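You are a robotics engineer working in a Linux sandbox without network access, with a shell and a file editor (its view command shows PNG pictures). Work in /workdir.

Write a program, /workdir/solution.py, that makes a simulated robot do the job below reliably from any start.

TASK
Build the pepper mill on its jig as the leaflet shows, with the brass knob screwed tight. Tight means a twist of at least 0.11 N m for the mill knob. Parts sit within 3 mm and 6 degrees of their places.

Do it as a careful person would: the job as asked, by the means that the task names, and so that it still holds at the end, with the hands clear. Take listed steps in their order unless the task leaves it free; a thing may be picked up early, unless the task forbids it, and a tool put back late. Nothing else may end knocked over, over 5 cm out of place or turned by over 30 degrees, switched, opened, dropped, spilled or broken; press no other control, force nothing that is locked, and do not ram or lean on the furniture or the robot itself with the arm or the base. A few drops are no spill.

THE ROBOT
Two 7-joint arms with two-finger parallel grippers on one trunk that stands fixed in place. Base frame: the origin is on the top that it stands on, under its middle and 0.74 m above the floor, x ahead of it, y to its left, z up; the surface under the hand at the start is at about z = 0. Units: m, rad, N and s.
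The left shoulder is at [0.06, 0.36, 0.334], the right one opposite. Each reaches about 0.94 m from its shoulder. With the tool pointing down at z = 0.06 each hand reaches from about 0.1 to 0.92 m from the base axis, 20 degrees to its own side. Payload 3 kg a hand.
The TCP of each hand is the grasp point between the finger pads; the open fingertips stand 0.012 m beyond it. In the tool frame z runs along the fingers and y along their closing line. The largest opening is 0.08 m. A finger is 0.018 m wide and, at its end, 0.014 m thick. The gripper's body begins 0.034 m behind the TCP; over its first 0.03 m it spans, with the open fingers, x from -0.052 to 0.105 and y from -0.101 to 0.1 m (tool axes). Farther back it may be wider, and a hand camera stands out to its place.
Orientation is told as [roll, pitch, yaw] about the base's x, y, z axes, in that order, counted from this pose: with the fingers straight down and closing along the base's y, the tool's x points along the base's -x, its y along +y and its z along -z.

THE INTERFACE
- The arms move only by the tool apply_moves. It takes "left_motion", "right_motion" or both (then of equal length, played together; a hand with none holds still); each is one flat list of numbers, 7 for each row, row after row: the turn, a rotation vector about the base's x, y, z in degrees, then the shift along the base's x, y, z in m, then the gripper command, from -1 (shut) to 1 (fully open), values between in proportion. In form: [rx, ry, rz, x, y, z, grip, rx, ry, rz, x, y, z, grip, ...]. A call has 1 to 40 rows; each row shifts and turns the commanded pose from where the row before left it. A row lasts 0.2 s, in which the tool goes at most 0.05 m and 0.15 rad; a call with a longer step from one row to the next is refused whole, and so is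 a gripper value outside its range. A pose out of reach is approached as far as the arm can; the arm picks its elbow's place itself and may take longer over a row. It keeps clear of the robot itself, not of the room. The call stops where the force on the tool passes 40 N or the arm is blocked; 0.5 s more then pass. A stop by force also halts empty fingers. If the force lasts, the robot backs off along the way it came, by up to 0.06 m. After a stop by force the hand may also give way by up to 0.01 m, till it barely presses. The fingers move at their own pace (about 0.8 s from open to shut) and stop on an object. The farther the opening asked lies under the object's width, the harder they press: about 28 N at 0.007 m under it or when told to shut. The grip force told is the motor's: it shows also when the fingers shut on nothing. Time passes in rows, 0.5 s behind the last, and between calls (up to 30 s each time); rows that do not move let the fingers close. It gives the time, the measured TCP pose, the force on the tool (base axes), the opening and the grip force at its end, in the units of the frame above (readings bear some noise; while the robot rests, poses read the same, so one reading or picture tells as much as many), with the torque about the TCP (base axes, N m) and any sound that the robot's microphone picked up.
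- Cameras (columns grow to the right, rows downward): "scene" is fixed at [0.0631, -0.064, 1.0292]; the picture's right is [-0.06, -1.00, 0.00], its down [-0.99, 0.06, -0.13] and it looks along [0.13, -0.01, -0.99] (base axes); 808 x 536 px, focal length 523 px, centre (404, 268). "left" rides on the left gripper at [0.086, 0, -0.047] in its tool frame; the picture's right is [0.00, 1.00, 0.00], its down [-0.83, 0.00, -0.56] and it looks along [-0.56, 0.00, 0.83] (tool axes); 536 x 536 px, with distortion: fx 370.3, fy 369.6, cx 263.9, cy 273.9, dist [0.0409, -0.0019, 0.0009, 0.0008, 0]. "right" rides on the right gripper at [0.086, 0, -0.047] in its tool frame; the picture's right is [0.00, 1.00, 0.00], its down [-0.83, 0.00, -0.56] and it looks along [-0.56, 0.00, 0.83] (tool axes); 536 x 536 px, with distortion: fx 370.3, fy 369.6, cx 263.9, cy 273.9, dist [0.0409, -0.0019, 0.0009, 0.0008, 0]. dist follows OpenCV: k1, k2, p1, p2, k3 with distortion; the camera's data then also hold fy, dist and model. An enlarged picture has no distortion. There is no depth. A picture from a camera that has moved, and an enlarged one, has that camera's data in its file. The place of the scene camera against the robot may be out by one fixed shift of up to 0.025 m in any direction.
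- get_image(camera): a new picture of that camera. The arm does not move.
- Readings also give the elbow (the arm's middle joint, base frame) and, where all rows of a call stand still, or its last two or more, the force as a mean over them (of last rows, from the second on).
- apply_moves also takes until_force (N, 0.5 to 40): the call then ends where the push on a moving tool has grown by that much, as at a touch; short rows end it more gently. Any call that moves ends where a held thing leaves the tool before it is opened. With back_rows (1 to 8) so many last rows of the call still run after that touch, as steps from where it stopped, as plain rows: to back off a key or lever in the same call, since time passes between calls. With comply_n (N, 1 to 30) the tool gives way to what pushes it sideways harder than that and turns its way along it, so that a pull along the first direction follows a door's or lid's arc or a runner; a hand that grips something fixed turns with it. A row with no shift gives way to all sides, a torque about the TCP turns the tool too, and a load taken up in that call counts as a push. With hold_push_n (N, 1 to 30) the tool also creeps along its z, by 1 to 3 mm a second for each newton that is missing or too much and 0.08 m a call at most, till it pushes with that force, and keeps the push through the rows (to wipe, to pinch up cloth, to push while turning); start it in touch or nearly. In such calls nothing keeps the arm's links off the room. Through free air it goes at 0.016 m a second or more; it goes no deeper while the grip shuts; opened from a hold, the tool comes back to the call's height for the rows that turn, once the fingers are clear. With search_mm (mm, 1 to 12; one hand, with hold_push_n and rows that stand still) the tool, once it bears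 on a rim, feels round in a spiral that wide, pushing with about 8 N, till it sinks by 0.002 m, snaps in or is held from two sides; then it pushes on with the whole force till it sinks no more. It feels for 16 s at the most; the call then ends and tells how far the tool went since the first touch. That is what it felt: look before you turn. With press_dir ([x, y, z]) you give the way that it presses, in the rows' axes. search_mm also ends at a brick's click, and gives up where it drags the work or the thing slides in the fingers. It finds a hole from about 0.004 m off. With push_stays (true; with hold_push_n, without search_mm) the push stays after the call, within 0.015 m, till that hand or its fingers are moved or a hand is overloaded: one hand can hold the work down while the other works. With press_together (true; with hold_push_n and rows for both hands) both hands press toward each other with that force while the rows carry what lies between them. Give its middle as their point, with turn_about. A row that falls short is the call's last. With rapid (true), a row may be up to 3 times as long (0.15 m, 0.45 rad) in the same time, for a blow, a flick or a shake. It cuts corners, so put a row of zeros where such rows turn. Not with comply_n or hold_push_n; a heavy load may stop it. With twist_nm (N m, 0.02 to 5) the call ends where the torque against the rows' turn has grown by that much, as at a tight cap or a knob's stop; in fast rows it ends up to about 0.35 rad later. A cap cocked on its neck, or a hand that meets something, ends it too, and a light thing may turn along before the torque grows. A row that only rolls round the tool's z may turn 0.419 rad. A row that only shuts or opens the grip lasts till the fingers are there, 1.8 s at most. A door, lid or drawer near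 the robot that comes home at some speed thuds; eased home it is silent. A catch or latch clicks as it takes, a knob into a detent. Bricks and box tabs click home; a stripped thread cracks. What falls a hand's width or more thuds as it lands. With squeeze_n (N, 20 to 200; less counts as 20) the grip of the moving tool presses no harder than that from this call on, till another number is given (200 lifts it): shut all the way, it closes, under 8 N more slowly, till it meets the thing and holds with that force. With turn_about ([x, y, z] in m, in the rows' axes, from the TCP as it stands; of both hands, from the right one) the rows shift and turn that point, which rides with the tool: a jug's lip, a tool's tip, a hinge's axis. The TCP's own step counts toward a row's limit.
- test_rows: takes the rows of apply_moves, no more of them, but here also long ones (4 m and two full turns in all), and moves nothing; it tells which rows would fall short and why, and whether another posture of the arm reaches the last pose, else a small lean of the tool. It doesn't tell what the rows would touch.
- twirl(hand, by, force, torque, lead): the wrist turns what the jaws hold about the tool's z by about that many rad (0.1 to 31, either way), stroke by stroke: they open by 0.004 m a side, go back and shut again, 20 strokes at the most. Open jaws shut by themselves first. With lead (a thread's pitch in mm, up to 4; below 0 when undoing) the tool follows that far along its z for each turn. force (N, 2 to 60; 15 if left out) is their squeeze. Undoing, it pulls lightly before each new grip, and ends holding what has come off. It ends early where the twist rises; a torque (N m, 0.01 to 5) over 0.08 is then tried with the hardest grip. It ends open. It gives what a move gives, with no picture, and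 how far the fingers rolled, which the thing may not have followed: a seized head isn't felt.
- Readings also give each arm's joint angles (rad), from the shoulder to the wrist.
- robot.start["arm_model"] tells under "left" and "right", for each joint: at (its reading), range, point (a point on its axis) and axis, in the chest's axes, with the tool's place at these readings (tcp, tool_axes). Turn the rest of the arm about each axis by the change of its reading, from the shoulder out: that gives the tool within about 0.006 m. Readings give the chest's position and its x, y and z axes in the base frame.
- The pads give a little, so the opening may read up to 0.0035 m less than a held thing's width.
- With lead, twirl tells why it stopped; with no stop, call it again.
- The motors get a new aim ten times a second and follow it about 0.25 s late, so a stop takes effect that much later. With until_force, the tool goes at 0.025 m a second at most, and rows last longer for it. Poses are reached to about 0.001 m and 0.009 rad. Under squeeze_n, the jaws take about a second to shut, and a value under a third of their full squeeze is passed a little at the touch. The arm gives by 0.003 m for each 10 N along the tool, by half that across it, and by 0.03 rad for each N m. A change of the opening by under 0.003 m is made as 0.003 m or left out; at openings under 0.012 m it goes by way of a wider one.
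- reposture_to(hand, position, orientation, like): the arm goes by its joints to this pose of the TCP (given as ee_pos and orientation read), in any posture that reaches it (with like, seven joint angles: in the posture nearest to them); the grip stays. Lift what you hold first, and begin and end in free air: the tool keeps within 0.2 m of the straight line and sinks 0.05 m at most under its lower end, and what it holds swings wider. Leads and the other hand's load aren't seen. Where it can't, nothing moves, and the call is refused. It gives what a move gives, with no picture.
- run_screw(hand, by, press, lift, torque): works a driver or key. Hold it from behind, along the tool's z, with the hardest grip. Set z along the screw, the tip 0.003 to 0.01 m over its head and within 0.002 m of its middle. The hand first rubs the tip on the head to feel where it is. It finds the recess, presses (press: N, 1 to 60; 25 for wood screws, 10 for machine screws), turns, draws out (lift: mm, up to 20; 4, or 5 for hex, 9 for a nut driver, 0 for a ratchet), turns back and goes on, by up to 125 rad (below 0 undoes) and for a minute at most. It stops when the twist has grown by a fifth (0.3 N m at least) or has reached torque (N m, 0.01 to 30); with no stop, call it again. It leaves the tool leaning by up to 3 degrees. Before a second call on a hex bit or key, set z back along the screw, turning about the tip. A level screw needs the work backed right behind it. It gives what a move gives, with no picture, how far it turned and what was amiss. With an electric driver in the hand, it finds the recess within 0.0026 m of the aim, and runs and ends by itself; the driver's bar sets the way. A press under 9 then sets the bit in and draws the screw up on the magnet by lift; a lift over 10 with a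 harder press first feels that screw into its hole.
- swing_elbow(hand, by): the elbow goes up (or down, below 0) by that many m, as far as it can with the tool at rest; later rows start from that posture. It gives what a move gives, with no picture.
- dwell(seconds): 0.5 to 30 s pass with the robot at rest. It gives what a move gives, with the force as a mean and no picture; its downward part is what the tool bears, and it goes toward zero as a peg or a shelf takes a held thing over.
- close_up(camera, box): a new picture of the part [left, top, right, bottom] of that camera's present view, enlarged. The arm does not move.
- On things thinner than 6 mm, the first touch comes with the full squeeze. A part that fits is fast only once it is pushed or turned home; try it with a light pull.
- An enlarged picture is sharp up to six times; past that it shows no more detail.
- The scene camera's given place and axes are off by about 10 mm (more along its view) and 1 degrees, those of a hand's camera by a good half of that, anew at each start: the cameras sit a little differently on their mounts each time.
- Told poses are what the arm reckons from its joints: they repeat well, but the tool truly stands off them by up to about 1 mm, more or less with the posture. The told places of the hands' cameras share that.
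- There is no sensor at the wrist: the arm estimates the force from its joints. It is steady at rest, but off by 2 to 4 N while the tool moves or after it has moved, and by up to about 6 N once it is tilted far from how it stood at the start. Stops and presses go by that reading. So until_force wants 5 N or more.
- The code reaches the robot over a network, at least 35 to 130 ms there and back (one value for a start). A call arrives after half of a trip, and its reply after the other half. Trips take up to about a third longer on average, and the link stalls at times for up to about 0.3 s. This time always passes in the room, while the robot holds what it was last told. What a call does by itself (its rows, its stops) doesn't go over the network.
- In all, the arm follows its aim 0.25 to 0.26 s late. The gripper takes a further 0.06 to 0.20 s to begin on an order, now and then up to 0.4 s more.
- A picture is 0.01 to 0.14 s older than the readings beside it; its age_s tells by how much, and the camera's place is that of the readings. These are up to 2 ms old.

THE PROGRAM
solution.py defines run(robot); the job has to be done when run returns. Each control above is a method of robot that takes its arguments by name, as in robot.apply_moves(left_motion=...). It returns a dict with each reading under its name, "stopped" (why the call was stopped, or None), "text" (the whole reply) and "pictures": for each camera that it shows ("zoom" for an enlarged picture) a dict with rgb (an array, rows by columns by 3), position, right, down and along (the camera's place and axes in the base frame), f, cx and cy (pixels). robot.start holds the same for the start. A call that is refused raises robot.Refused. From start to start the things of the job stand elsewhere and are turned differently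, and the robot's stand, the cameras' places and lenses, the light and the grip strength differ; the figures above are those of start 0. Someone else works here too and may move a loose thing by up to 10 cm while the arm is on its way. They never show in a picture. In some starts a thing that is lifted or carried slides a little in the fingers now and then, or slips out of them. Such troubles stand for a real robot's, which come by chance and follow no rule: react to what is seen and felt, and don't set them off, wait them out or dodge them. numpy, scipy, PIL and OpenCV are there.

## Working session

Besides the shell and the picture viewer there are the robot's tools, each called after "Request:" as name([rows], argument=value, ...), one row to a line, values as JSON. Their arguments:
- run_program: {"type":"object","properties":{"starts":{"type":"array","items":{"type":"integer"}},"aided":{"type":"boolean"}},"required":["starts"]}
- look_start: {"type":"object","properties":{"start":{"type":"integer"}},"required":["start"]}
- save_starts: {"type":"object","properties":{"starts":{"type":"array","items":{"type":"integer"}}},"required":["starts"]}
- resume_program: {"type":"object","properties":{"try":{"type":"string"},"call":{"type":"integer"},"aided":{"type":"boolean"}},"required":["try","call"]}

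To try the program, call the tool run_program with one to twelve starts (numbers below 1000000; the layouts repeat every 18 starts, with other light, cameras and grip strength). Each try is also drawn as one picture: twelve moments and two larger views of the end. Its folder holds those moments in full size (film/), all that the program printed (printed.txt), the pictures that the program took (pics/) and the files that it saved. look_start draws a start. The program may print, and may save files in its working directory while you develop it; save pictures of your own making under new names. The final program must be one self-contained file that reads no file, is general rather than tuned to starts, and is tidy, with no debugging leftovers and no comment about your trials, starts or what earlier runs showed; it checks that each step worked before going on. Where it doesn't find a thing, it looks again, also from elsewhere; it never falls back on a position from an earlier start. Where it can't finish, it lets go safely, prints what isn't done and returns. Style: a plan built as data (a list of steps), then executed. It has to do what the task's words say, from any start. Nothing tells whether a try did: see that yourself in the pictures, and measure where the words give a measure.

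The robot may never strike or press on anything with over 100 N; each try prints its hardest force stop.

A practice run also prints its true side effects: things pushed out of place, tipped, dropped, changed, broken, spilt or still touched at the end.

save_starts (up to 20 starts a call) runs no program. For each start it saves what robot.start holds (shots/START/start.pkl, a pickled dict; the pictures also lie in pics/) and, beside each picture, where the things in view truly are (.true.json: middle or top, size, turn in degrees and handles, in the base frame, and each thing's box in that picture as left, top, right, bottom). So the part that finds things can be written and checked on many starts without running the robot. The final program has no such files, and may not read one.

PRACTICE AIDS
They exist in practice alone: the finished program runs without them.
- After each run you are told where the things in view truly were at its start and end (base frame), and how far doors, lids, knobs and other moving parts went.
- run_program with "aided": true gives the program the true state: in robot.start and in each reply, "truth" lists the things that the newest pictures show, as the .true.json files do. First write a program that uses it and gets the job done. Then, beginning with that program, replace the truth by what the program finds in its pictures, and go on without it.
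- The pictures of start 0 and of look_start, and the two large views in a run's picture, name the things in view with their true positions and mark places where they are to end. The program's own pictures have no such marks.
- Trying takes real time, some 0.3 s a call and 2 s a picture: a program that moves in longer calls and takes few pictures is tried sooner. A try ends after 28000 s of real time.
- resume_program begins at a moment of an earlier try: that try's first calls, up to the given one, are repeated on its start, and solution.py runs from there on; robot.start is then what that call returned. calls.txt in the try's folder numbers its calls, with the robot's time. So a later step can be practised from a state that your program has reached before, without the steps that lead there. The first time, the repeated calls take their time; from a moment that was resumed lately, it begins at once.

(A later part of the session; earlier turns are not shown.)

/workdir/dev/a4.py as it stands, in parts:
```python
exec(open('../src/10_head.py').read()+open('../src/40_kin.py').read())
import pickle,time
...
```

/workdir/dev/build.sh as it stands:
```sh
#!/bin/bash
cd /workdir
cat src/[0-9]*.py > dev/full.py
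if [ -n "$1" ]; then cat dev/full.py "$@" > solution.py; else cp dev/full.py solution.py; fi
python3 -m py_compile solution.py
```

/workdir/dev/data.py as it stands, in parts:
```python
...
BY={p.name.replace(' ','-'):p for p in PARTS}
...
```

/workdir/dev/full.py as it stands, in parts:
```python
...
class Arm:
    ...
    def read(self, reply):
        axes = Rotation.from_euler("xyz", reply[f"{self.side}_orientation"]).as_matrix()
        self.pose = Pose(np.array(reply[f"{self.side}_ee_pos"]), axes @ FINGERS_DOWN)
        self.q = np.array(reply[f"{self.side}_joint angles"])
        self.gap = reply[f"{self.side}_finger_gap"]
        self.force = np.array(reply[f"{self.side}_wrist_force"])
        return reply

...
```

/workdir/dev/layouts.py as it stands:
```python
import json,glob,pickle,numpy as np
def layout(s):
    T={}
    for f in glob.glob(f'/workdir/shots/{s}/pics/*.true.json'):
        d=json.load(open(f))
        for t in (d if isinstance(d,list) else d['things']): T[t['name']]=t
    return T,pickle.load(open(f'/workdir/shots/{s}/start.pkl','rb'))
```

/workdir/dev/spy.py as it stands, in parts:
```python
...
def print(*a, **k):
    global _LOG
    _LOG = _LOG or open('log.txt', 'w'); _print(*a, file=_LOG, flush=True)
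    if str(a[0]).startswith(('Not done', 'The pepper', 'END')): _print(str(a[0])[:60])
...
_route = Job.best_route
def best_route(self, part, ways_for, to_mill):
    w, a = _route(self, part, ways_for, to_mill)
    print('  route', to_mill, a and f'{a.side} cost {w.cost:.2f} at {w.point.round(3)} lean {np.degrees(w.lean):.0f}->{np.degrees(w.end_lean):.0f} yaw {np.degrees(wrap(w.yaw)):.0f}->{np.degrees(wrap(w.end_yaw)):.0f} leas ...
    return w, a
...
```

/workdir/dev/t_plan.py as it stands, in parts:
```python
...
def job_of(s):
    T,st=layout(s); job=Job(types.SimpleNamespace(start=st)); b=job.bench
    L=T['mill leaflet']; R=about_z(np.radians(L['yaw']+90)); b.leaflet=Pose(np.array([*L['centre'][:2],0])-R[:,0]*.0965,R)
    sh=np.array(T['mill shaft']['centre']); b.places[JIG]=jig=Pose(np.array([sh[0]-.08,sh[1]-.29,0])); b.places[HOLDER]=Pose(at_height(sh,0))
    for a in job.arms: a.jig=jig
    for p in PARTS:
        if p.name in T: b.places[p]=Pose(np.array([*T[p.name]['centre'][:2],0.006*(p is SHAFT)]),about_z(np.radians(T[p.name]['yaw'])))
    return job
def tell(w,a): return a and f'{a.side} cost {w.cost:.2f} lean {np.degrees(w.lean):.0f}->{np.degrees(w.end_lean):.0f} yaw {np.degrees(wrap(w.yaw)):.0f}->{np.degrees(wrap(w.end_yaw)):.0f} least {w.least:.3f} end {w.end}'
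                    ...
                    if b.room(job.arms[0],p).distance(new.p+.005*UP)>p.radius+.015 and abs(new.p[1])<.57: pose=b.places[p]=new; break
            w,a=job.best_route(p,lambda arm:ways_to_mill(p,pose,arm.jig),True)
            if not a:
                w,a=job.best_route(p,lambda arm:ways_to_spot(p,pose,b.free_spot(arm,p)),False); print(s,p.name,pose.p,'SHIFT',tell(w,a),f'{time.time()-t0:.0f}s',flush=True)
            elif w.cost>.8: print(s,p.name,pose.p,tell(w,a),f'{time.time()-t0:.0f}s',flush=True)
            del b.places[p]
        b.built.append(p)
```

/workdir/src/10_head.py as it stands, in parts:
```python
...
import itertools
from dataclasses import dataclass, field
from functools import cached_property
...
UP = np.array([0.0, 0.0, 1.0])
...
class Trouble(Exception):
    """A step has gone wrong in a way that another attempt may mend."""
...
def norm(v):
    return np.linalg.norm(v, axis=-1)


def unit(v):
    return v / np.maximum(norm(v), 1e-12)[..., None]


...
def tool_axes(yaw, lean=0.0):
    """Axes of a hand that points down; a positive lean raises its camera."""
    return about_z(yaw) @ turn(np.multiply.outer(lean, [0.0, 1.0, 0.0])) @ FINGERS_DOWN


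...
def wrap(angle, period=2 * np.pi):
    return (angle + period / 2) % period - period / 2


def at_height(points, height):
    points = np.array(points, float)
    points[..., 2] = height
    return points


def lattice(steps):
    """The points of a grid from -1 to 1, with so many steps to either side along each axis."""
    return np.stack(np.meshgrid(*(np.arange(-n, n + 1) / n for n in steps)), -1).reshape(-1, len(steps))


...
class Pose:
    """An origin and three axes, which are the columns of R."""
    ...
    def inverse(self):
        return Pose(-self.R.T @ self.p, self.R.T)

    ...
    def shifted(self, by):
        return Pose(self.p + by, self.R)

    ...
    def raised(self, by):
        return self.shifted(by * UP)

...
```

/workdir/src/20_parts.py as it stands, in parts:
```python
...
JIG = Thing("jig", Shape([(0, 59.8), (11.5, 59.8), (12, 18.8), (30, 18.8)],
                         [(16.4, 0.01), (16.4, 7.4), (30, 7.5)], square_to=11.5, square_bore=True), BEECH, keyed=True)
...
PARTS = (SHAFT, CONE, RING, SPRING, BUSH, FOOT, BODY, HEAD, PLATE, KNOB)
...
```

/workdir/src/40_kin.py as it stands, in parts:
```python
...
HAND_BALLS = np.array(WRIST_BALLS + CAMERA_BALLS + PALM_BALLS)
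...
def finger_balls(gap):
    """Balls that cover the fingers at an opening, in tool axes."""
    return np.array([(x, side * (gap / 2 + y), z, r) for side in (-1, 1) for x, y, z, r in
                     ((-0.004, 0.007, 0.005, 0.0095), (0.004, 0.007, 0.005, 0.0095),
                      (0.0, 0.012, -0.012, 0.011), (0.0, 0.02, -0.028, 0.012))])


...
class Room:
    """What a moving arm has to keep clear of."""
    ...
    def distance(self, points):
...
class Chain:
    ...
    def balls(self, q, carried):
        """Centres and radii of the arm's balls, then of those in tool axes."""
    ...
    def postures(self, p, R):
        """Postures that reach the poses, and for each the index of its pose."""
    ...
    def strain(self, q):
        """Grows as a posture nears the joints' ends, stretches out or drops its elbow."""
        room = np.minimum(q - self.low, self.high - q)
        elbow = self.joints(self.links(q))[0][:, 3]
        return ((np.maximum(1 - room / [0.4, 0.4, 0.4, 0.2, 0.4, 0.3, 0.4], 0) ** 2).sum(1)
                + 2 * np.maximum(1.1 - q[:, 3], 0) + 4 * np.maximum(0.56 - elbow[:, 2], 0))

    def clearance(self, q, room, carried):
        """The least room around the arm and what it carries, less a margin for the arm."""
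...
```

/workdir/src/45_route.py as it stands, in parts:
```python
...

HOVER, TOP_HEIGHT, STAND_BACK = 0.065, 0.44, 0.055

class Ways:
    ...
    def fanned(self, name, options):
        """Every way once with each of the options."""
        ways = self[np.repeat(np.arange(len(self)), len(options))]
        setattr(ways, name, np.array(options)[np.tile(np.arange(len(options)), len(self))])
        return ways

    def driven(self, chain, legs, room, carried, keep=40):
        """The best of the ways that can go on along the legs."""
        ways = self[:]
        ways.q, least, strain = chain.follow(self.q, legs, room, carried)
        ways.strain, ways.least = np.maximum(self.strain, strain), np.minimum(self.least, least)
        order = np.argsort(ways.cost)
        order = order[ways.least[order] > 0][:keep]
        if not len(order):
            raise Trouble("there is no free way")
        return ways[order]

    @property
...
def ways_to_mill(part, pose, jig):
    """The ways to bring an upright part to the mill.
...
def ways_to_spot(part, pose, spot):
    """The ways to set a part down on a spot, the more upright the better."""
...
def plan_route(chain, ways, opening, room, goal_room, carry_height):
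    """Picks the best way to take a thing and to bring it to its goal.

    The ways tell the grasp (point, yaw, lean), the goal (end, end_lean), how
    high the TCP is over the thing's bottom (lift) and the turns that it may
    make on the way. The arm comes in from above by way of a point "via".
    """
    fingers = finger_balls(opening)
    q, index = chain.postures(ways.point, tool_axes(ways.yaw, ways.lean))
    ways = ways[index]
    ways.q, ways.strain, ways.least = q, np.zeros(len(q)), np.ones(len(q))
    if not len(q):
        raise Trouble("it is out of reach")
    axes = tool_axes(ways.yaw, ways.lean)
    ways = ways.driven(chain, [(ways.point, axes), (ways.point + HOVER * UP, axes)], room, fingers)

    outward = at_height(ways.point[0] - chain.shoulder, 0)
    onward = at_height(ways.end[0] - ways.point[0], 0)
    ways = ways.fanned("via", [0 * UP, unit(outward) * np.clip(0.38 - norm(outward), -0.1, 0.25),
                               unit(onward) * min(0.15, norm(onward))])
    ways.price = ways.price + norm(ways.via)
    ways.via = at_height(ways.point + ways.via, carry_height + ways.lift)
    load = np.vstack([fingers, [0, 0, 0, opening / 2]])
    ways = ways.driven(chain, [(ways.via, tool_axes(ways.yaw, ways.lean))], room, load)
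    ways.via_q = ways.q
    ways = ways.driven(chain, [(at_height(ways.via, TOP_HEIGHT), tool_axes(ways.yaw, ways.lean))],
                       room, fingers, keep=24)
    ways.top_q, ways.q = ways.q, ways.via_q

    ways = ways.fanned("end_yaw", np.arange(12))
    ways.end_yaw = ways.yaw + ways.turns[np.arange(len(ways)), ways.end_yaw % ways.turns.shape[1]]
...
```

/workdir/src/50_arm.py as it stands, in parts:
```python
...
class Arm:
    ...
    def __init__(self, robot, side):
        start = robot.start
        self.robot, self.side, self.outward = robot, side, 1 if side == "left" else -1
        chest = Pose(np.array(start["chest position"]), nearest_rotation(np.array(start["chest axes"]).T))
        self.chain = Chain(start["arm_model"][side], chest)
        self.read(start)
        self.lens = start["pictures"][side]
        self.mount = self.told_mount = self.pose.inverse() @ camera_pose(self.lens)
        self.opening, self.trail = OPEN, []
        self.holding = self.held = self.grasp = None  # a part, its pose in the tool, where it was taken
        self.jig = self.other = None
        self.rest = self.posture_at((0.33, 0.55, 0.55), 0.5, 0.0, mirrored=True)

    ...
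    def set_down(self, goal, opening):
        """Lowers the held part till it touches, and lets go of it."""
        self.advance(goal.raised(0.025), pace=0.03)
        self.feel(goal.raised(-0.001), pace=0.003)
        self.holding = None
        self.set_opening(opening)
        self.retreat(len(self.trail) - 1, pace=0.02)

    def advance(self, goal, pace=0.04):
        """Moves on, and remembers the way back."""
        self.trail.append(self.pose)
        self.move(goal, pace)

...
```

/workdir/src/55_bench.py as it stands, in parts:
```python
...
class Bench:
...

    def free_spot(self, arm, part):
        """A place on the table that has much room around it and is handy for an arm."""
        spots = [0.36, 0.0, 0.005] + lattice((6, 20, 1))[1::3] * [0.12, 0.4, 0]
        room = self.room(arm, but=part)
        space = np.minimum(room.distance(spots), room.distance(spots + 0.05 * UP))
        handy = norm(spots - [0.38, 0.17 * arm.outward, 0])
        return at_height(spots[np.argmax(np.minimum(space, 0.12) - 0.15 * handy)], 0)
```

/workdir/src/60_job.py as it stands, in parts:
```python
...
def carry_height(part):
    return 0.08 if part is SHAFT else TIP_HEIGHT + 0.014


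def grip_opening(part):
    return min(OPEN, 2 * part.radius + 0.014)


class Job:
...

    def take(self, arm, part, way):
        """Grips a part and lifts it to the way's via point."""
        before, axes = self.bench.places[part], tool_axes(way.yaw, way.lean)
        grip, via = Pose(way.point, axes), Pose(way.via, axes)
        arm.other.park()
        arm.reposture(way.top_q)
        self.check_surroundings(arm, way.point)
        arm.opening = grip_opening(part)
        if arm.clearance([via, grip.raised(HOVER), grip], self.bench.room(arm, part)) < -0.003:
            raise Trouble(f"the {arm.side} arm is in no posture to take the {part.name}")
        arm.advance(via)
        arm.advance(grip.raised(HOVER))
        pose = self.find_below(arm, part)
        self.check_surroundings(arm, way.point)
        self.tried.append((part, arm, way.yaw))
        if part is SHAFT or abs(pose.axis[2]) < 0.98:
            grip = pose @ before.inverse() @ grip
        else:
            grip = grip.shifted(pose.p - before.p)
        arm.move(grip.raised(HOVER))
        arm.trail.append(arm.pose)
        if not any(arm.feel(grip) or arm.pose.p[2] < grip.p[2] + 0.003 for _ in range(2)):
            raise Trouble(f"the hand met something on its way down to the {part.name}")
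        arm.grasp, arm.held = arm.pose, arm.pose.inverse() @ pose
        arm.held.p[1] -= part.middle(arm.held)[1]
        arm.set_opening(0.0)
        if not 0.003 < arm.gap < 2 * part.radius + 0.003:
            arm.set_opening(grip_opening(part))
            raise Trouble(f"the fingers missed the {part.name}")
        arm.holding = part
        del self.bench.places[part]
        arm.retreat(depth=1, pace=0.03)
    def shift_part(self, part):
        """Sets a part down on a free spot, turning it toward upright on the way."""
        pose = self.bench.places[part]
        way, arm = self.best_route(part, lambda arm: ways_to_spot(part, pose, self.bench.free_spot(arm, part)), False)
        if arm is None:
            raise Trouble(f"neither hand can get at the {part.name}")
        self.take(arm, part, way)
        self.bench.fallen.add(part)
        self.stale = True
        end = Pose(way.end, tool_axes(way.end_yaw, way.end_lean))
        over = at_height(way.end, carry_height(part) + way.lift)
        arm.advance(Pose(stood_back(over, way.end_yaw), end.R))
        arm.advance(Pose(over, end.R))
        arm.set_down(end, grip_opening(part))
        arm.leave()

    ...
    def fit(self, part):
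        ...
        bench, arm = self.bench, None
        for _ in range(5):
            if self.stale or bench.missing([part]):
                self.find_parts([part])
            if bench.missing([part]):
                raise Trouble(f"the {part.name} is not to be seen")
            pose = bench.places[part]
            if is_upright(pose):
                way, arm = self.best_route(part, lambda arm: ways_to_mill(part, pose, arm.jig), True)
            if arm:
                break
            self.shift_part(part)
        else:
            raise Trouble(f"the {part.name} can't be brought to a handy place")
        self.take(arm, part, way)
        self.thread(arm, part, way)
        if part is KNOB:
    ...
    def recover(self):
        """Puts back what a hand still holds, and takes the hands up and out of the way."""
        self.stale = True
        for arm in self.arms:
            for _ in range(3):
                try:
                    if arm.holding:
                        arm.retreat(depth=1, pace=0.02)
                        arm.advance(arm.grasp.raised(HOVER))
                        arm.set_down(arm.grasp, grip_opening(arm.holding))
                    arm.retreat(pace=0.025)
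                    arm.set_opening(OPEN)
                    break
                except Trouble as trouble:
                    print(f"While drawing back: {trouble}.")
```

```bash
cd /workdir; cat > dev/ed.py <<'E'
def sub(f,*pairs):
    f='/workdir/'+f; s=open(f).read()
    for a,b in pairs:
        assert s.count(a)==1,(f,a,s.count(a)); s=s.replace(a,b)
    open(f,'w').write(s)
def between(f,a,b,new):
    f='/workdir/'+f; s=open(f).read(); i=s.index(a); j=s.index(b,i) if b else len(s)
    open(f,'w').write(s[:i]+new+s[j:])
E
cd dev; python3 - <<'E'
from ed import *
sub('src/45_route.py',('''        order = order[ways.least[order] > 0][:keep]
        if not len(order):
            raise Trouble("there is no free way")
        return ways[order]
''','''        ways = ways[order[ways.least[order] > LEAST_ROOM]]
        if not len(ways):
            raise Trouble("there is no free way")
        distinct = np.unique(np.c_[ways.q / 0.5, ways.yaw, ways.lean, ways.end_lean].round(1), True, axis=0)[1]
        return ways[np.sort(distinct)[:keep]]
'''.replace('np.c_[ways.q / 0.5, ways.yaw, ways.lean, ways.end_lean].round(1), True, axis=0','np.c_[ways.q / 4, ways.yaw, ways.lean, ways.end_lean].round(1),\n                             axis=0, return_index=True')),
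("HOVER, TOP_HEIGHT, STAND_BACK = 0.065, 0.44, 0.055","HOVER, TOP_HEIGHT, STAND_BACK, LEAST_ROOM = 0.065, 0.44, 0.055, 0.003"))
between('src/55_bench.py','    def free_spot',None,'''    def free_spots(self, arm, part, count=3):
        """Places on the table that have much room around them and are handy for an arm."""
        spots = [0.34, 0.0, 0.0] + lattice((9, 25, 1))[1::3] * [0.18, 0.5, 0]
        room = self.room(arm, but=part)
        space = np.minimum(room.distance(spots), room.distance(spots + 0.14 * UP) - 0.05)
        awkward = np.abs(norm(spots - at_height(arm.chain.shoulder, 0)) - 0.37)
        merit, found = np.minimum(space, 0.12) - 0.4 * awkward - 0.03 * norm(spots - self.places[JIG].p), []
        for _ in range(count):
            found.append(spots[merit.argmax()])
            merit[norm(spots - found[-1]) < 0.1] = -1
        return found
''')
between('src/60_job.py','    def best_route','    def take','''    def best_route(self, part, choices, to_mill):
        """The best way and its arm, from pairs of an arm and its ways; a grasp is rather not tried twice."""
        routes = []
        for arm, ways in choices:
            for yaw in (yaw for *grasp, yaw in self.tried if grasp == [part, arm]):
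                ways.price = ways.price + 0.7 * (np.abs(wrap(ways.yaw - yaw)) < 0.6)
            rooms = (self.bench.room(arm, part, mill) for mill in (True, not to_mill))
            with suppress(Trouble):
                routes.append((plan_route(arm.chain, ways, grip_opening(part), *rooms, carry_height(part)), arm))
        return min(routes, key=lambda route: route[0].cost, default=(None, None))

''')
sub('src/60_job.py',("way, arm = self.best_route(part, lambda arm: ways_to_spot(part, pose, self.bench.free_spot(arm, part)), False)",
"""choices = [(arm, ways_to_spot(part, pose, spot)) for arm in self.arms
                   for spot in self.bench.free_spots(arm, part)]
        way, arm = self.best_route(part, choices, to_mill=False)"""),
("way, arm = self.best_route(part, lambda arm: ways_to_mill(part, pose, arm.jig), True)","""choices = [(arm, ways_to_mill(part, pose, arm.jig)) for arm in self.arms]
                way, arm = self.best_route(part, choices, to_mill=True)"""))
sub('src/10_head.py',("from dataclasses","from contextlib import suppress\nfrom dataclasses"))
sub('dev/spy.py',("def best_route(self, part, ways_for, to_mill):\n    w, a = _route(self, part, ways_for, to_mill)","def best_route(self, part, choices, to_mill):\n    w, a = _route(self, part, choices, to_mill)"),("least {w.least:.3f}'","least {w.least:.3f} end {w.end.round(3)}'"))
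sub('dev/t_plan.py',("lambda arm:ways_to_mill(p,pose,arm.jig)","[(arm,ways_to_mill(p,pose,arm.jig)) for arm in job.arms]"),("lambda arm:ways_to_spot(p,pose,b.free_spot(arm,p))","[(arm,ways_to_spot(p,pose,x)) for arm in job.arms for x in b.free_spots(arm,p)]"),
("f'{time.time()-t0:.0f}s',flush=True)\n            elif w.cost>.8","""f'{time.time()-t0:.0f}s',flush=True)
                if a:
                    pose=b.places[p]=Pose(at_height(w.end,0)); w,a=job.best_route(p,[(arm,ways_to_mill(p,pose,arm.jig)) for arm in job.arms],True)
                    if not a or w.cost>.5: print('      then',tell(w,a))
            elif w.cost>1.3"""))
E
./build.sh dev/spy.py; export OMP_NUM_THREADS=1; (timeout 560 python3 t_plan.py 0 0 1 2 3 4 5 6 7 8 > /tmp/a.txt 2>&1 &); timeout 560 python3 t_plan.py 0 9 10 11 12 13 14 15 16 17 > /tmp/b.txt 2>&1; sleep 15; cat /tmp/a.txt /tmp/b.txt
```

```text
0 grinding ring [ 0.474 -0.092  0.   ] SHIFT right cost 0.15 lean 0->0 yaw 15->15 least 0.018 end [ 0.42  -0.46   0.015] 10s
0 drive plate [0.095 0.186 0.   ] left cost 2.01 lean 42->42 yaw -45->-9 least 0.015 end [ 0.34 -0.08  0.17] 1s
1 grinding cone [0.174 0.243 0.   ] SHIFT right cost 1.02 lean -20->-20 yaw 105->105 least 0.011 end [ 0.48  -0.34   0.015] 5s
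2 mill head [ 0.435 -0.207  0.   ] right cost 1.53 lean 0->0 yaw 0->0 least 0.024 end [ 0.34  -0.13   0.146] 1s
2 drive plate [0.592 0.174 0.   ] SHIFT left cost 1.17 lean -20->-20 yaw -90->-90 least 0.008 end [0.42  0.32  0.014] 6s
4 mill knob [ 0.287 -0.378  0.   ] SHIFT right cost 0.75 lean 42->42 yaw 30->30 least 0.018 end [ 0.42  -0.44   0.015] 11s
5 drive plate [0.281 0.308 0.   ] right cost 1.31 lean 0->0 yaw -75->-93 least 0.010 end [0.34  0.02  0.167] 1s
6 grinding cone [ 0.398 -0.038  0.   ] SHIFT right cost 0.17 lean 0->0 yaw 30->0 least 0.022 end [ 0.42  -0.44   0.015] 10s
6 grinding ring [ 0.059 -0.19   0.   ] left cost 1.59 lean 42->42 yaw 30->30 least 0.006 end [ 0.29  -0.03   0.086] 0s
6 mill knob [ 0.147 -0.189  0.   ] SHIFT left cost 0.54 lean -10->-10 yaw -165->-165 least 0.014 end [0.5   0.36  0.014] 10s
8 spring [ 0.233 -0.073  0.   ] left cost 2.41 lean 42->42 yaw 120->-180 least 0.012 end [0.34  0.02  0.086] 0s
8 drive plate [0.099 0.169 0.   ] right cost 1.72 lean 42->42 yaw -30->-16 least 0.018 end [0.34 0.02 0.17] 1s
10 mill knob [ 0.155 -0.465  0.   ] SHIFT right cost 1.44 lean 42->42 yaw -60->-60 least 0.018 end [ 0.4   -0.36   0.015] 5s
12 grinding cone [0.304 0.363 0.   ] left cost 1.34 lean 42->42 yaw 60->30 least 0.004 end [0.29  0.07  0.086] 1s
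12 spring [0.557 0.329 0.   ] SHIFT left cost 1.86 lean -20->-20 yaw -90->-90 least 0.005 end [0.4   0.5   0.014] 4s
12 mill knob [ 0.07  -0.145  0.   ] SHIFT left cost 1.76 lean 42->42 yaw 0->0 least 0.011 end [0.4   0.5   0.015] 5s
13 grinding cone [0.444 0.065 0.   ] SHIFT right cost 0.26 lean 0->0 yaw 15->15 least 0.020 end [ 0.42  -0.44   0.015] 7s
14 mill head [ 0.183 -0.328  0.   ] right cost 1.77 lean 42->42 yaw 0->0 least 0.010 end [0.34  0.07  0.138] 1s
14 drive plate [0.264 0.403 0.   ] left cost 1.60 lean 42->42 yaw 15->60 least 0.018 end [0.34 0.07 0.17] 1s
16 spring [ 0.25  -0.069  0.   ] SHIFT left cost 1.12 lean 0->0 yaw -15->45 least 0.007 end [0.42  0.44  0.013] 6s
16 drive plate [0.547 0.226 0.   ] left cost 1.55 lean 0->0 yaw -60->-71 least 0.004 end [ 0.34  -0.08   0.167] 1s
17 grinding cone [0.101 0.247 0.   ] SHIFT None 3s
17 guide bush [ 0.43  -0.015  0.   ] SHIFT left cost 0.17 lean 0->0 yaw 15->15 least 0.016 end [0.42  0.44  0.015] 10s
```

```bash
cd /workdir/dev; cat > t_why2.py <<'E'
from t_plan import *
s=int(sys.argv[1]); job=job_of(s); b=job.bench; p=BY[sys.argv[2]]
for k in PARTS[:PARTS.index(p)]: b.places.pop(k,None); b.built.append(k)
print({k.name:v.p[:2].round(3) for k,v in b.places.items()})
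for a in job.arms:
    W=ways_to_spot(p,b.places[p],b.free_spots(a,p)[0]); ch=a.chain; room=b.room(a,p)
    q,i=ch.postures(W.point,tool_axes(W.yaw,W.lean)); W=W[i]; f=finger_balls(grip_opening(p))
    c=ch.clearance(q,room,f); far=Room(room.posts,room.blocks,room.leaflet,room.other_arm+[9,0,0,0]); c2=ch.clearance(q,far,f)
    seen=set()
    for k in np.argsort(-c):
        key=round(np.degrees(W.lean[k])),round(np.degrees(wrap(W.yaw[k])))
        if key in seen: continue
        seen.add(key); cs,r=ch.balls(q[k:k+1],np.vstack([HAND_BALLS,f])); g=room.distance(cs[0])-r; g[:7]=1
        print(a.side,key,c[k].round(3),'w/o other',c2[k].round(3),'room',g.min().round(3),g.argmin(),'strain',ch.strain(q[k:k+1]).round(2),q[k].round(2))
        if len(seen)>7: break
E
python3 t_why2.py 17 grinding-cone
```

```text
{'jig': array([ 0.29, -0.03]), "shaft's holder": array([0.37, 0.26]), 'grinding cone': array([0.101, 0.247]), 'grinding ring': array([ 0.265, -0.404]), 'spring': array([0.13 , 0.148]), 'guide bush': array([ 0.43 , -0.015]), 'mill foot': array([ 0.273, -0.19 ]), 'mill body': array([0.382, 0.129]), 'mill head': array([ 0.154, -0.103]), 'drive plate': array([0.299, 0.119]), 'mill knob': array([ 0.27 , -0.293])}
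left (42, -30) 0.011 w/o other 0.011 room 0.016 71 strain [0.96] [ 1.12  0.26 -0.09  3.02  0.63  0.63 -0.15]
left (42, -45) 0.008 w/o other 0.008 room 0.017 67 strain [0.9] [ 1.14  0.26 -0.04  3.02  0.39  0.61 -0.09]
left (42, -60) 0.006 w/o other 0.006 room 0.011 67 strain [0.87] [ 1.18  0.26 -0.01  3.01  0.15  0.61 -0.03]
left (42, -75) 0.004 w/o other 0.004 room 0.004 67 strain [0.86] [ 1.21  0.26  0.03  3.01 -0.09  0.61  0.03]
left (-20, 150) 0.002 w/o other 0.002 room 0.013 37 strain [0.28] [ 1.11  0.49 -0.48  2.93 -2.   -0.28 -1.05]
left (55, -45) 0.002 w/o other 0.002 room 0.017 67 strain [0.04] [ 1.09  0.38 -0.06  2.87  0.29  0.86 -0.06]
left (55, -30) 0.002 w/o other 0.002 room 0.015 71 strain [0.08] [ 1.03  0.38 -0.1   2.88  0.48  0.86 -0.11]
left (55, -75) 0.002 w/o other 0.002 room 0.004 67 strain [1.19] [ 2.68 -1.39 -2.1   2.73 -1.22  1.78  0.92]
right (55, -60) 0.002 w/o other 0.002 room 0.007 63 strain [0.25] [0.87 0.82 0.57 1.99 2.14 0.39 0.12]
right (55, -45) 0.002 w/o other 0.002 room 0.017 67 strain [0.76] [ 0.33  1.32  1.02  2.15  0.18 -0.07  1.35]
right (55, -30) -0.003 w/o other 0.002 room 0.015 71 strain [0.26] [0.97 0.81 0.39 1.94 1.29 0.69 0.6 ]
right (42, -30) -0.009 w/o other 0.016 room 0.016 71 strain [0.45] [0.54 1.04 0.84 2.06 0.15 0.23 1.44]
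right (42, -45) -0.012 w/o other 0.017 room 0.017 67 strain [0.43] [ 0.57  1.03  0.88  2.13  0.44 -0.03  1.39]
right (42, -105) -0.013 w/o other -0.007 room -0.007 67 strain [0.59] [-0.63 -1.11  2.28  1.96  2.55  0.32  1.54]
right (42, -90) -0.013 w/o other -0.003 room -0.003 67 strain [0.55] [ 0.5   1.09  0.88  2.01 -2.53  0.45 -1.44]
right (55, -15) -0.013 w/o other 0.002 room 0.01 36 strain [0.67] [0.41 1.24 0.94 1.9  0.06 0.59 1.21]
```

```bash
cd /workdir/dev; python3 - <<'E'
from ed import *
sub('src/45_route.py',('''    axes = tool_axes(ways.yaw, ways.lean)
    ways = ways.driven(chain, [(ways.point, axes), (ways.point + HOVER * UP, axes)], room, fingers)
''','''    ways = ways.driven(chain, [(ways.point, tool_axes(ways.yaw, ways.lean))], room, fingers, keep=80)

    ways = ways.fanned("slant", [0.0, 1.0])
    ways.price = ways.price + 0.3 * ways.slant
    ways.hover = -HOVER * tool_axes(ways.yaw, ways.slant * ways.lean)[:, :, 2]
    ways = ways.driven(chain, [(ways.point + ways.hover, tool_axes(ways.yaw, ways.lean))], room, fingers)
'''),('''    make on the way. The arm comes in from above by way of a point "via".''',
'''    make on the way. The arm comes down to a point (via), goes on to hover over
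    or behind the grasp, and leaves as it came.'''),
('''    ways = ways.fanned("via", [0 * UP, unit(outward) * np.clip(0.38 - norm(outward), -0.1, 0.25),
                               unit(onward) * min(0.15, norm(onward))])
    ways.price = ways.price + norm(ways.via)
    ways.via = at_height(ways.point + ways.via, carry_height + ways.lift)
''','''    ways = ways.fanned("via", [0 * UP, unit(outward) * np.clip(0.38 - norm(outward), -0.1, 0.25),
                               unit(onward) * min(0.15, norm(onward))])
    ways.price = ways.price + norm(ways.via)
    ways.via = at_height(ways.point + ways.hover + ways.via, carry_height + ways.lift)
'''))
s=open('/workdir/src/60_job.py').read().replace('grip.raised(HOVER)','grip.shifted(way.hover)'); open('/workdir/src/60_job.py','w').write(s)
sub('src/60_job.py',("        arm.trail.append(arm.pose)\n        if not any(","        arm.trail.append(arm.pose)\n        if not any("),
("arm.grasp, arm.held = arm.pose, arm.pose.inverse() @ pose","arm.origin, arm.held = (arm.trail[-1], arm.pose), arm.pose.inverse() @ pose"),
("""                        arm.advance(arm.grasp.raised(HOVER))
                        arm.set_down(arm.grasp, grip_opening(arm.holding))""","""                        arm.advance(arm.origin[0])
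                        arm.set_down(arm.origin[1], grip_opening(arm.holding))"""))
sub('src/50_arm.py',("self.holding = self.held = self.grasp = None  # a part, its pose in the tool, where it was taken","self.holding = self.held = None  # a part, and its pose in the tool\n        self.origin = None               # the hover and the grasp that it came from"))
sub('dev/t_plan.py',("elif w.cost>1.3","elif w.cost>2.5"),("; print(s,p.name,pose.p,'SHIFT'","; (not a or w.cost>1.8) and print(s,p.name,pose.p,'SHIFT'"))
E
./build.sh dev/spy.py; export OMP_NUM_THREADS=1; python3 t_plan.py 0 17; (timeout 500 python3 t_plan.py 0.09 0 1 2 3 4 5 6 7 8 > /tmp/a.txt 2>&1 &); timeout 500 python3 t_plan.py 0.09 9 10 11 12 13 14 15 16 17 > /tmp/b.txt 2>&1; sleep 15; cat /tmp/a.txt /tmp/b.txt
```

```text
8 spring [ 0.197 -0.155  0.   ] SHIFT left cost 1.86 lean -10->-10 yaw 0->0 least 0.004 end [0.38  0.18  0.013] 2s
8 guide bush [ 0.216 -0.057  0.   ] left cost 2.80 lean 42->42 yaw 105->-105 least 0.004 end [0.34  0.02  0.086] 0s
12 mill knob [ 0.022 -0.221  0.   ] SHIFT None 2s
14 drive plate [0.334 0.459 0.   ] right cost 3.32 lean 42->42 yaw -120->-75 least 0.013 end [0.34 0.07 0.17] 1s
16 mill head [-0.007 -0.141  0.   ] SHIFT None 4s
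```

Request:
run_program(starts=[11,20,22,24,25,26,27,30,31,33,34,35], aided=true)

```text
start 11: the program ran to its end; ended at 681 s after 274 calls; force stops 0; side effects: none; picture: runs/014_start11/film.png
truly, at the start (base frame, m): mill shaft middle [0.42, 0.31, 0.086], turned -90.0 degrees; grinding cone middle [0.339, 0.134, 0.009], turned -171.0 degrees; grinding ring middle [0.437, -0.127, 0.009], turned -130.0 degrees; spring middle [0.244, 0.267, 0.007], turned -140.0 degrees; guide bush middle [0.126, -0.141, 0.005], turned -132.0 degrees; mill foot middle [0.464, -0.334, 0.03], turned 30.0 degrees; mill body middle [0.491, 0.277, 0.03], turned 131.0 degrees; mill head middle [0.285, -0.14, 0.019], turned 143.0 degrees; drive plate middle [0.417, 0.163, 0.004], turned -159.0 degrees; mill knob middle [0.451, -0.02, 0.01], turned -27.0 degrees; mill leaflet middle [0.623, -0.014, 0.133], turned -89.0 degrees
truly, at the end (base frame, m): mill shaft middle [0.34, 0.02, 0.096], turned -92.0 degrees; grinding cone middle [0.34, 0.02, 0.039], turned 173.0 degrees; grinding ring middle [0.437, -0.127, 0.009], turned -130.0 degrees; spring middle [0.244, 0.267, 0.007], turned -140.0 degrees; guide bush middle [0.126, -0.141, 0.005], turned -132.0 degrees; mill foot middle [0.464, -0.334, 0.03], turned 30.0 degrees; mill body middle [0.491, 0.277, 0.03], turned 131.0 degrees; mill head middle [0.285, -0.14, 0.019], turned 143.0 degrees; drive plate middle [0.417, 0.163, 0.004], turned -159.0 degrees; mill knob middle [0.451, -0.02, 0.01], turned -27.0 degrees
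Not done: fit the grinding cone; fit the grinding ring; fit 
END t=681 calls 274

start 20: the program ran to its end; ended at 450 s after 208 calls; force stops 0; side effects: none; picture: runs/014_start20/film.png
truly, at the start (base frame, m): mill shaft middle [0.42, 0.16, 0.086], turned -90.0 degrees; grinding cone middle [0.217, 0.141, 0.009], turned 97.0 degrees; grinding ring middle [0.288, -0.332, 0.009], turned 149.0 degrees; spring middle [0.272, 0.102, 0.007], turned -87.0 degrees; guide bush middle [0.267, -0.272, 0.005], turned -159.0 degrees; mill body middle [0.244, -0.002, 0.03], turned 47.0 degrees; mill head middle [0.435, -0.207, 0.019], turned 155.0 degrees; drive plate middle [0.592, 0.174, 0.004], turned -168.0 degrees; mill knob middle [0.37, -0.308, 0.01], turned 42.0 degrees; mill leaflet middle [0.596, -0.08, 0.133], turned -90.0 degrees
truly, at the end (base frame, m): mill shaft middle [0.42, 0.088, 0.015], turned 90.0 degrees; grinding cone middle [0.217, 0.141, 0.009], turned 97.0 degrees; grinding ring middle [0.288, -0.332, 0.009], turned 149.0 degrees; spring middle [0.272, 0.102, 0.007], turned -87.0 degrees; guide bush middle [0.267, -0.272, 0.005], turned -159.0 degrees; mill foot middle [0.24, -0.537, 0.03], turned 10.0 degrees; mill body middle [0.244, -0.002, 0.03], turned 47.0 degrees; mill head middle [0.435, -0.207, 0.019], turned 155.0 degrees; drive plate middle [0.592, 0.174, 0.004], turned -168.0 degrees; mill knob middle [0.37, -0.308, 0.01], turned 42.0 degrees
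Not done: fit the mill shaft; fit the grinding cone; fit the
END t=450 calls 208

start 22: the program ran to its end; ended at 761 s after 332 calls; force stops 0; side effects: none; picture: runs/014_start22/film.png
truly, at the start (base frame, m): mill shaft middle [0.42, 0.26, 0.086], turned -90.0 degrees; grinding cone middle [0.433, 0.351, 0.009], turned -144.0 degrees; grinding ring middle [0.266, 0.043, 0.009], turned 34.0 degrees; spring middle [0.407, -0.117, 0.007], turned -15.0 degrees; guide bush middle [0.34, -0.2, 0.005], turned -23.0 degrees; mill foot middle [0.18, -0.007, 0.03], turned 90.0 degrees; mill body middle [0.441, 0.154, 0.03], turned -53.0 degrees; mill head middle [0.501, -0.313, 0.019], turned 127.0 degrees; drive plate middle [0.484, 0.289, 0.004], turned 0.0 degrees; mill knob middle [0.287, -0.378, 0.01], turned 67.0 degrees; mill leaflet middle [0.615, -0.041, 0.133], turned -87.0 degrees
truly, at the end (base frame, m): mill foot middle [0.34, -0.029, 0.042], turned 90.0 degrees; mill body middle [0.339, -0.03, 0.094], turned -52.0 degrees; mill head middle [0.34, -0.03, 0.136], turned 126.0 degrees; drive plate middle [0.34, -0.03, 0.16], turned -3.0 degrees; mill knob middle [0.34, -0.03, 0.175], turned 75.0 degrees
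The pepper mill is built, and its knob is tight.
END t=761 calls 332

start 24: the program ran to its end; ended at 665 s after 326 calls; force stops 0; side effects: none; picture: runs/014_start24/film.png
truly, at the start (base frame, m): mill shaft middle [0.37, 0.26, 0.086], turned -90.0 degrees; grinding cone middle [0.398, -0.039, 0.009], turned -145.0 degrees; grinding ring middle [0.059, -0.19, 0.009], turned -83.0 degrees; spring middle [0.396, 0.343, 0.007], turned -75.0 degrees; guide bush middle [0.188, 0.027, 0.005], turned -156.0 degrees; mill foot middle [0.308, -0.168, 0.03], turned 131.0 degrees; mill body middle [0.135, 0.154, 0.03], turned 32.0 degrees; mill head middle [0.254, -0.366, 0.019], turned 87.0 degrees; drive plate middle [0.322, 0.178, 0.004], turned -172.0 degrees; mill knob middle [0.147, -0.189, 0.01], turned 16.0 degrees; mill leaflet middle [0.566, -0.044, 0.133], turned -91.0 degrees
truly, at the end (base frame, m): mill shaft middle [0.29, -0.03, 0.096], turned -90.0 degrees; grinding ring middle [0.29, -0.031, 0.039], turned -81.0 degrees; spring middle [0.29, -0.03, 0.055], turned -75.0 degrees; guide bush middle [0.29, -0.031, 0.067], turned -156.0 degrees; mill foot middle [0.308, -0.168, 0.03], turned 131.0 degrees; mill body middle [0.135, 0.154, 0.03], turned 32.0 degrees; mill head middle [0.254, -0.366, 0.019], turned 87.0 degrees; drive plate middle [0.322, 0.178, 0.004], turned -172.0 degrees; mill knob middle [0.147, -0.189, 0.01], turned 16.0 degrees
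Not done: fit the mill foot; fit the mill body; fit the mill
END t=665 calls 326

start 25: the program ran to its end; ended at 522 s after 293 calls; force stops 0; side effects: none; picture: runs/014_start25/film.png
truly, at the start (base frame, m): mill shaft middle [0.42, 0.21, 0.086], turned -90.0 degrees; grinding cone middle [0.334, 0.045, 0.009], turned -73.0 degrees; grinding ring middle [0.189, -0.157, 0.009], turned -26.0 degrees; guide bush middle [0.126, -0.072, 0.005], turned -112.0 degrees; mill foot middle [0.357, -0.503, 0.03], turned 49.0 degrees; mill body middle [0.314, 0.174, 0.03], turned -24.0 degrees; mill head middle [0.196, -0.258, 0.019], turned -144.0 degrees; drive plate middle [0.229, 0.085, 0.004], turned -6.0 degrees; mill knob middle [0.413, -0.183, 0.01], turned -6.0 degrees; mill leaflet middle [0.616, -0.055, 0.133], turned -86.0 degrees
truly, at the end (base frame, m): mill shaft middle [0.34, -0.08, 0.096], turned -90.0 degrees; guide bush middle [0.341, -0.079, 0.067], turned -82.0 degrees; mill foot middle [0.34, -0.08, 0.042], turned 51.0 degrees; mill body middle [0.314, 0.174, 0.03], turned -24.0 degrees; mill head middle [0.196, -0.258, 0.019], turned -144.0 degrees; drive plate middle [0.229, 0.085, 0.004], turned -6.0 degrees; mill knob middle [0.413, -0.183, 0.01], turned -6.0 degrees
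Not done: fit the mill body; fit the mill head; fit the driv
END t=522 calls 293

start 26: the program ran to its end; ended at 777 s after 315 calls; force stops 0; side effects: none; picture: runs/014_start26/film.png
truly, at the start (base frame, m): mill shaft middle [0.42, 0.31, 0.086], turned -90.0 degrees; grinding cone middle [0.157, 0.086, 0.009], turned 79.0 degrees; grinding ring middle [0.421, -0.326, 0.009], turned -48.0 degrees; spring middle [0.233, -0.073, 0.007], turned 75.0 degrees; guide bush middle [0.188, 0.028, 0.005], turned 30.0 degrees; mill foot middle [0.552, -0.218, 0.03], turned 5.0 degrees; mill body middle [0.244, -0.145, 0.03], turned -57.0 degrees; mill head middle [0.446, -0.187, 0.019], turned -71.0 degrees; drive plate middle [0.099, 0.169, 0.004], turned 76.0 degrees; mill knob middle [0.352, -0.12, 0.01], turned 58.0 degrees; mill leaflet middle [0.587, 0.124, 0.133], turned -98.0 degrees
truly, at the end (base frame, m): mill shaft middle [0.34, 0.02, 0.096], turned -91.0 degrees; mill foot middle [0.339, 0.02, 0.042], turned 6.0 degrees; mill body middle [0.339, 0.02, 0.094], turned -59.0 degrees; mill head middle [0.339, 0.02, 0.136], turned -72.0 degrees; drive plate middle [0.339, 0.02, 0.16], turned 90.0 degrees; mill knob middle [0.339, 0.02, 0.175], turned 60.0 degrees
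The pepper mill is built, and its knob is tight.
END t=777 calls 315

start 27: the program ran to its end; ended at 893 s after 413 calls; force stops 0; side effects: none; picture: runs/014_start27/film.png
truly, at the start (base frame, m): mill shaft middle [0.42, 0.21, 0.086], turned -90.0 degrees; grinding cone middle [0.459, 0.023, 0.009], turned 145.0 degrees; grinding ring middle [0.126, -0.168, 0.009], turned 72.0 degrees; spring middle [0.459, 0.118, 0.007], turned 46.0 degrees; guide bush middle [0.236, -0.17, 0.005], turned 146.0 degrees; mill foot middle [0.382, -0.317, 0.03], turned 75.0 degrees; mill body middle [0.209, 0.046, 0.03], turned -70.0 degrees; mill head middle [0.352, -0.48, 0.019], turned 34.0 degrees; drive plate middle [0.314, 0.069, 0.004], turned -37.0 degrees; mill knob middle [0.275, -0.299, 0.01], turned -36.0 degrees; mill leaflet middle [0.622, -0.027, 0.133], turned -89.0 degrees
truly, at the end (base frame, m): mill foot middle [0.34, -0.08, 0.042], turned 71.0 degrees; mill body middle [0.34, -0.08, 0.094], turned -72.0 degrees; mill head middle [0.34, -0.08, 0.136], turned 34.0 degrees; drive plate middle [0.34, -0.079, 0.16], turned -3.0 degrees; mill knob middle [0.34, -0.08, 0.175], turned -36.0 degrees
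The pepper mill is built, and its knob is tight.
END t=892 calls 413

start 30: the program ran to its end; ended at 851 s after 379 calls; force stops 1, the hardest at 112 N; side effects: none; picture: runs/014_start30/film.png
truly, at the start (base frame, m): mill shaft middle [0.37, 0.36, 0.086], turned -90.0 degrees; grinding cone middle [0.304, 0.363, 0.009], turned -150.0 degrees; grinding ring middle [0.137, 0.076, 0.009], turned 98.0 degrees; spring middle [0.557, 0.329, 0.007], turned -93.0 degrees; guide bush middle [0.42, 0.17, 0.005], turned 138.0 degrees; mill foot middle [0.247, -0.256, 0.03], turned 130.0 degrees; mill body middle [0.263, 0.206, 0.03], turned -36.0 degrees; mill head middle [0.425, -0.009, 0.019], turned -81.0 degrees; drive plate middle [0.161, 0.159, 0.004], turned 86.0 degrees; mill knob middle [0.07, -0.145, 0.01], turned 43.0 degrees; mill leaflet middle [0.571, 0.077, 0.133], turned -90.0 degrees
truly, at the end (base frame, m): mill shaft middle [0.29, 0.07, 0.096], turned -90.0 degrees; spring middle [0.29, 0.07, 0.055], turned -95.0 degrees; mill foot middle [0.29, 0.069, 0.042], turned 125.0 degrees; mill body middle [0.29, 0.07, 0.094], turned -32.0 degrees; mill head middle [0.29, 0.07, 0.136], turned -50.0 degrees; drive plate middle [0.289, 0.07, 0.16], turned 90.0 degrees; mill knob middle [0.29, 0.07, 0.175], turned 39.0 degrees
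The pepper mill is built, and its knob is tight.
END t=851 calls 379

start 31: the program ran to its end; ended at 687 s after 347 calls; force stops 0; side effects: none; picture: runs/014_start31/film.png
truly, at the start (base frame, m): mill shaft middle [0.42, 0.41, 0.086], turned -90.0 degrees; grinding cone middle [0.444, 0.065, 0.009], turned -173.0 degrees; grinding ring middle [0.396, -0.007, 0.009], turned 176.0 degrees; spring middle [0.266, 0.243, 0.007], turned 64.0 degrees; guide bush middle [0.13, -0.213, 0.005], turned -159.0 degrees; mill foot middle [0.188, 0.126, 0.03], turned 162.0 degrees; mill body middle [0.39, 0.26, 0.03], turned -44.0 degrees; mill head middle [0.51, -0.209, 0.019], turned -172.0 degrees; drive plate middle [0.307, 0.27, 0.004], turned 5.0 degrees; mill knob middle [0.25, 0.049, 0.01], turned 164.0 degrees; mill leaflet middle [0.607, 0.21, 0.133], turned -97.0 degrees
truly, at the end (base frame, m): mill shaft middle [0.34, 0.12, 0.096], turned -90.0 degrees; grinding ring middle [0.341, 0.119, 0.039], turned 175.0 degrees; guide bush middle [0.341, 0.12, 0.067], turned -162.0 degrees; mill foot middle [0.188, 0.126, 0.03], turned 162.0 degrees; mill body middle [0.39, 0.26, 0.03], turned -44.0 degrees; mill head middle [0.51, -0.209, 0.019], turned -172.0 degrees; drive plate middle [0.307, 0.27, 0.004], turned 5.0 degrees; mill knob middle [0.25, 0.049, 0.01], turned 164.0 degrees
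Not done: fit the guide bush; fit the mill foot; fit the mil
END t=688 calls 347

start 33: the program ran to its end; ended at 689 s after 302 calls; force stops 0; side effects: none; picture: runs/014_start33/film.png
truly, at the start (base frame, m): mill shaft middle [0.42, 0.31, 0.086], turned -90.0 degrees; grinding cone middle [0.296, 0.282, 0.009], turned -168.0 degrees; grinding ring middle [0.436, -0.302, 0.009], turned -142.0 degrees; spring middle [0.357, 0.261, 0.007], turned 80.0 degrees; guide bush middle [0.168, -0.05, 0.005], turned 86.0 degrees; mill foot middle [0.449, -0.078, 0.03], turned 91.0 degrees; mill body middle [0.227, 0.148, 0.03], turned 129.0 degrees; mill head middle [0.291, -0.288, 0.019], turned -19.0 degrees; drive plate middle [0.453, 0.158, 0.004], turned 134.0 degrees; mill knob middle [0.367, -0.127, 0.01], turned -166.0 degrees; mill leaflet middle [0.625, 0.062, 0.133], turned -91.0 degrees
truly, at the end (base frame, m): mill shaft middle [0.34, 0.02, 0.096], turned -90.0 degrees; mill foot middle [0.34, 0.02, 0.042], turned 125.0 degrees; mill body middle [0.341, 0.02, 0.094], turned 129.0 degrees; mill head middle [0.34, 0.02, 0.136], turned -18.0 degrees; drive plate middle [0.341, 0.02, 0.16], turned 180.0 degrees; mill knob middle [0.341, 0.02, 0.175], turned -160.0 degrees
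The pepper mill is built, and its knob is tight.
END t=689 calls 302

start 34: the program ran to its end; ended at 738 s after 338 calls; force stops 0; side effects: none; picture: runs/014_start34/film.png
truly, at the start (base frame, m): mill shaft middle [0.42, 0.21, 0.086], turned -90.0 degrees; grinding cone middle [0.16, -0.009, 0.009], turned -143.0 degrees; grinding ring middle [0.249, -0.237, 0.009], turned -89.0 degrees; spring middle [0.25, -0.069, 0.007], turned 132.0 degrees; guide bush middle [0.252, 0.045, 0.005], turned -82.0 degrees; mill foot middle [0.184, -0.098, 0.03], turned 67.0 degrees; mill body middle [0.334, 0.082, 0.03], turned 131.0 degrees; mill head middle [0.083, -0.141, 0.019], turned -87.0 degrees; drive plate middle [0.547, 0.226, 0.004], turned -169.0 degrees; mill knob middle [0.431, -0.375, 0.01], turned 142.0 degrees; mill leaflet middle [0.545, -0.061, 0.133], turned -78.0 degrees
truly, at the end (base frame, m): mill shaft middle [0.34, -0.08, 0.096], turned -90.0 degrees; grinding cone middle [0.34, -0.08, 0.039], turned -177.0 degrees; grinding ring middle [0.339, -0.08, 0.039], turned -148.0 degrees; spring middle [0.428, 0.451, 0.007], turned 148.0 degrees; guide bush middle [0.252, 0.045, 0.005], turned -82.0 degrees; mill foot middle [0.184, -0.098, 0.03], turned 67.0 degrees; mill body middle [0.334, 0.082, 0.03], turned 131.0 degrees; mill head middle [0.083, -0.141, 0.019], turned -87.0 degrees; drive plate middle [0.547, 0.226, 0.004], turned -169.0 degrees; mill knob middle [0.431, -0.375, 0.01], turned 142.0 degrees
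Not done: fit the spring; fit the guide bush; fit the mill f
END t=738 calls 338

start 35: the program ran to its end; ended at 576 s after 261 calls; force stops 1, the hardest at 381 N; side effects: none; picture: runs/014_start35/film.png
truly, at the start (base frame, m): mill shaft middle [0.37, 0.26, 0.086], turned -90.0 degrees; grinding cone middle [0.101, 0.247, 0.009], turned 59.0 degrees; grinding ring middle [0.265, -0.404, 0.009], turned -52.0 degrees; guide bush middle [0.43, -0.015, 0.005], turned 51.0 degrees; mill foot middle [0.273, -0.19, 0.03], turned -95.0 degrees; mill body middle [0.382, 0.129, 0.03], turned -67.0 degrees; mill head middle [0.154, -0.103, 0.019], turned 94.0 degrees; drive plate middle [0.299, 0.119, 0.004], turned -47.0 degrees; mill knob middle [0.27, -0.293, 0.01], turned 25.0 degrees; mill leaflet middle [0.579, -0.03, 0.133], turned -90.0 degrees
truly, at the end (base frame, m): mill shaft middle [0.29, -0.03, 0.096], turned -91.0 degrees; grinding cone middle [0.101, 0.247, 0.009], turned 59.0 degrees; grinding ring middle [0.265, -0.404, 0.009], turned -52.0 degrees; guide bush middle [0.43, -0.015, 0.005], turned 51.0 degrees; mill foot middle [0.273, -0.19, 0.03], turned -95.0 degrees; mill body middle [0.382, 0.129, 0.03], turned -67.0 degrees; mill head middle [0.154, -0.103, 0.019], turned 94.0 degrees; drive plate middle [0.299, 0.119, 0.004], turned -47.0 degrees; mill knob middle [0.27, -0.293, 0.01], turned 25.0 degrees
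Not done: fit the mill shaft; fit the grinding cone; fit the
END t=576 calls 261
```

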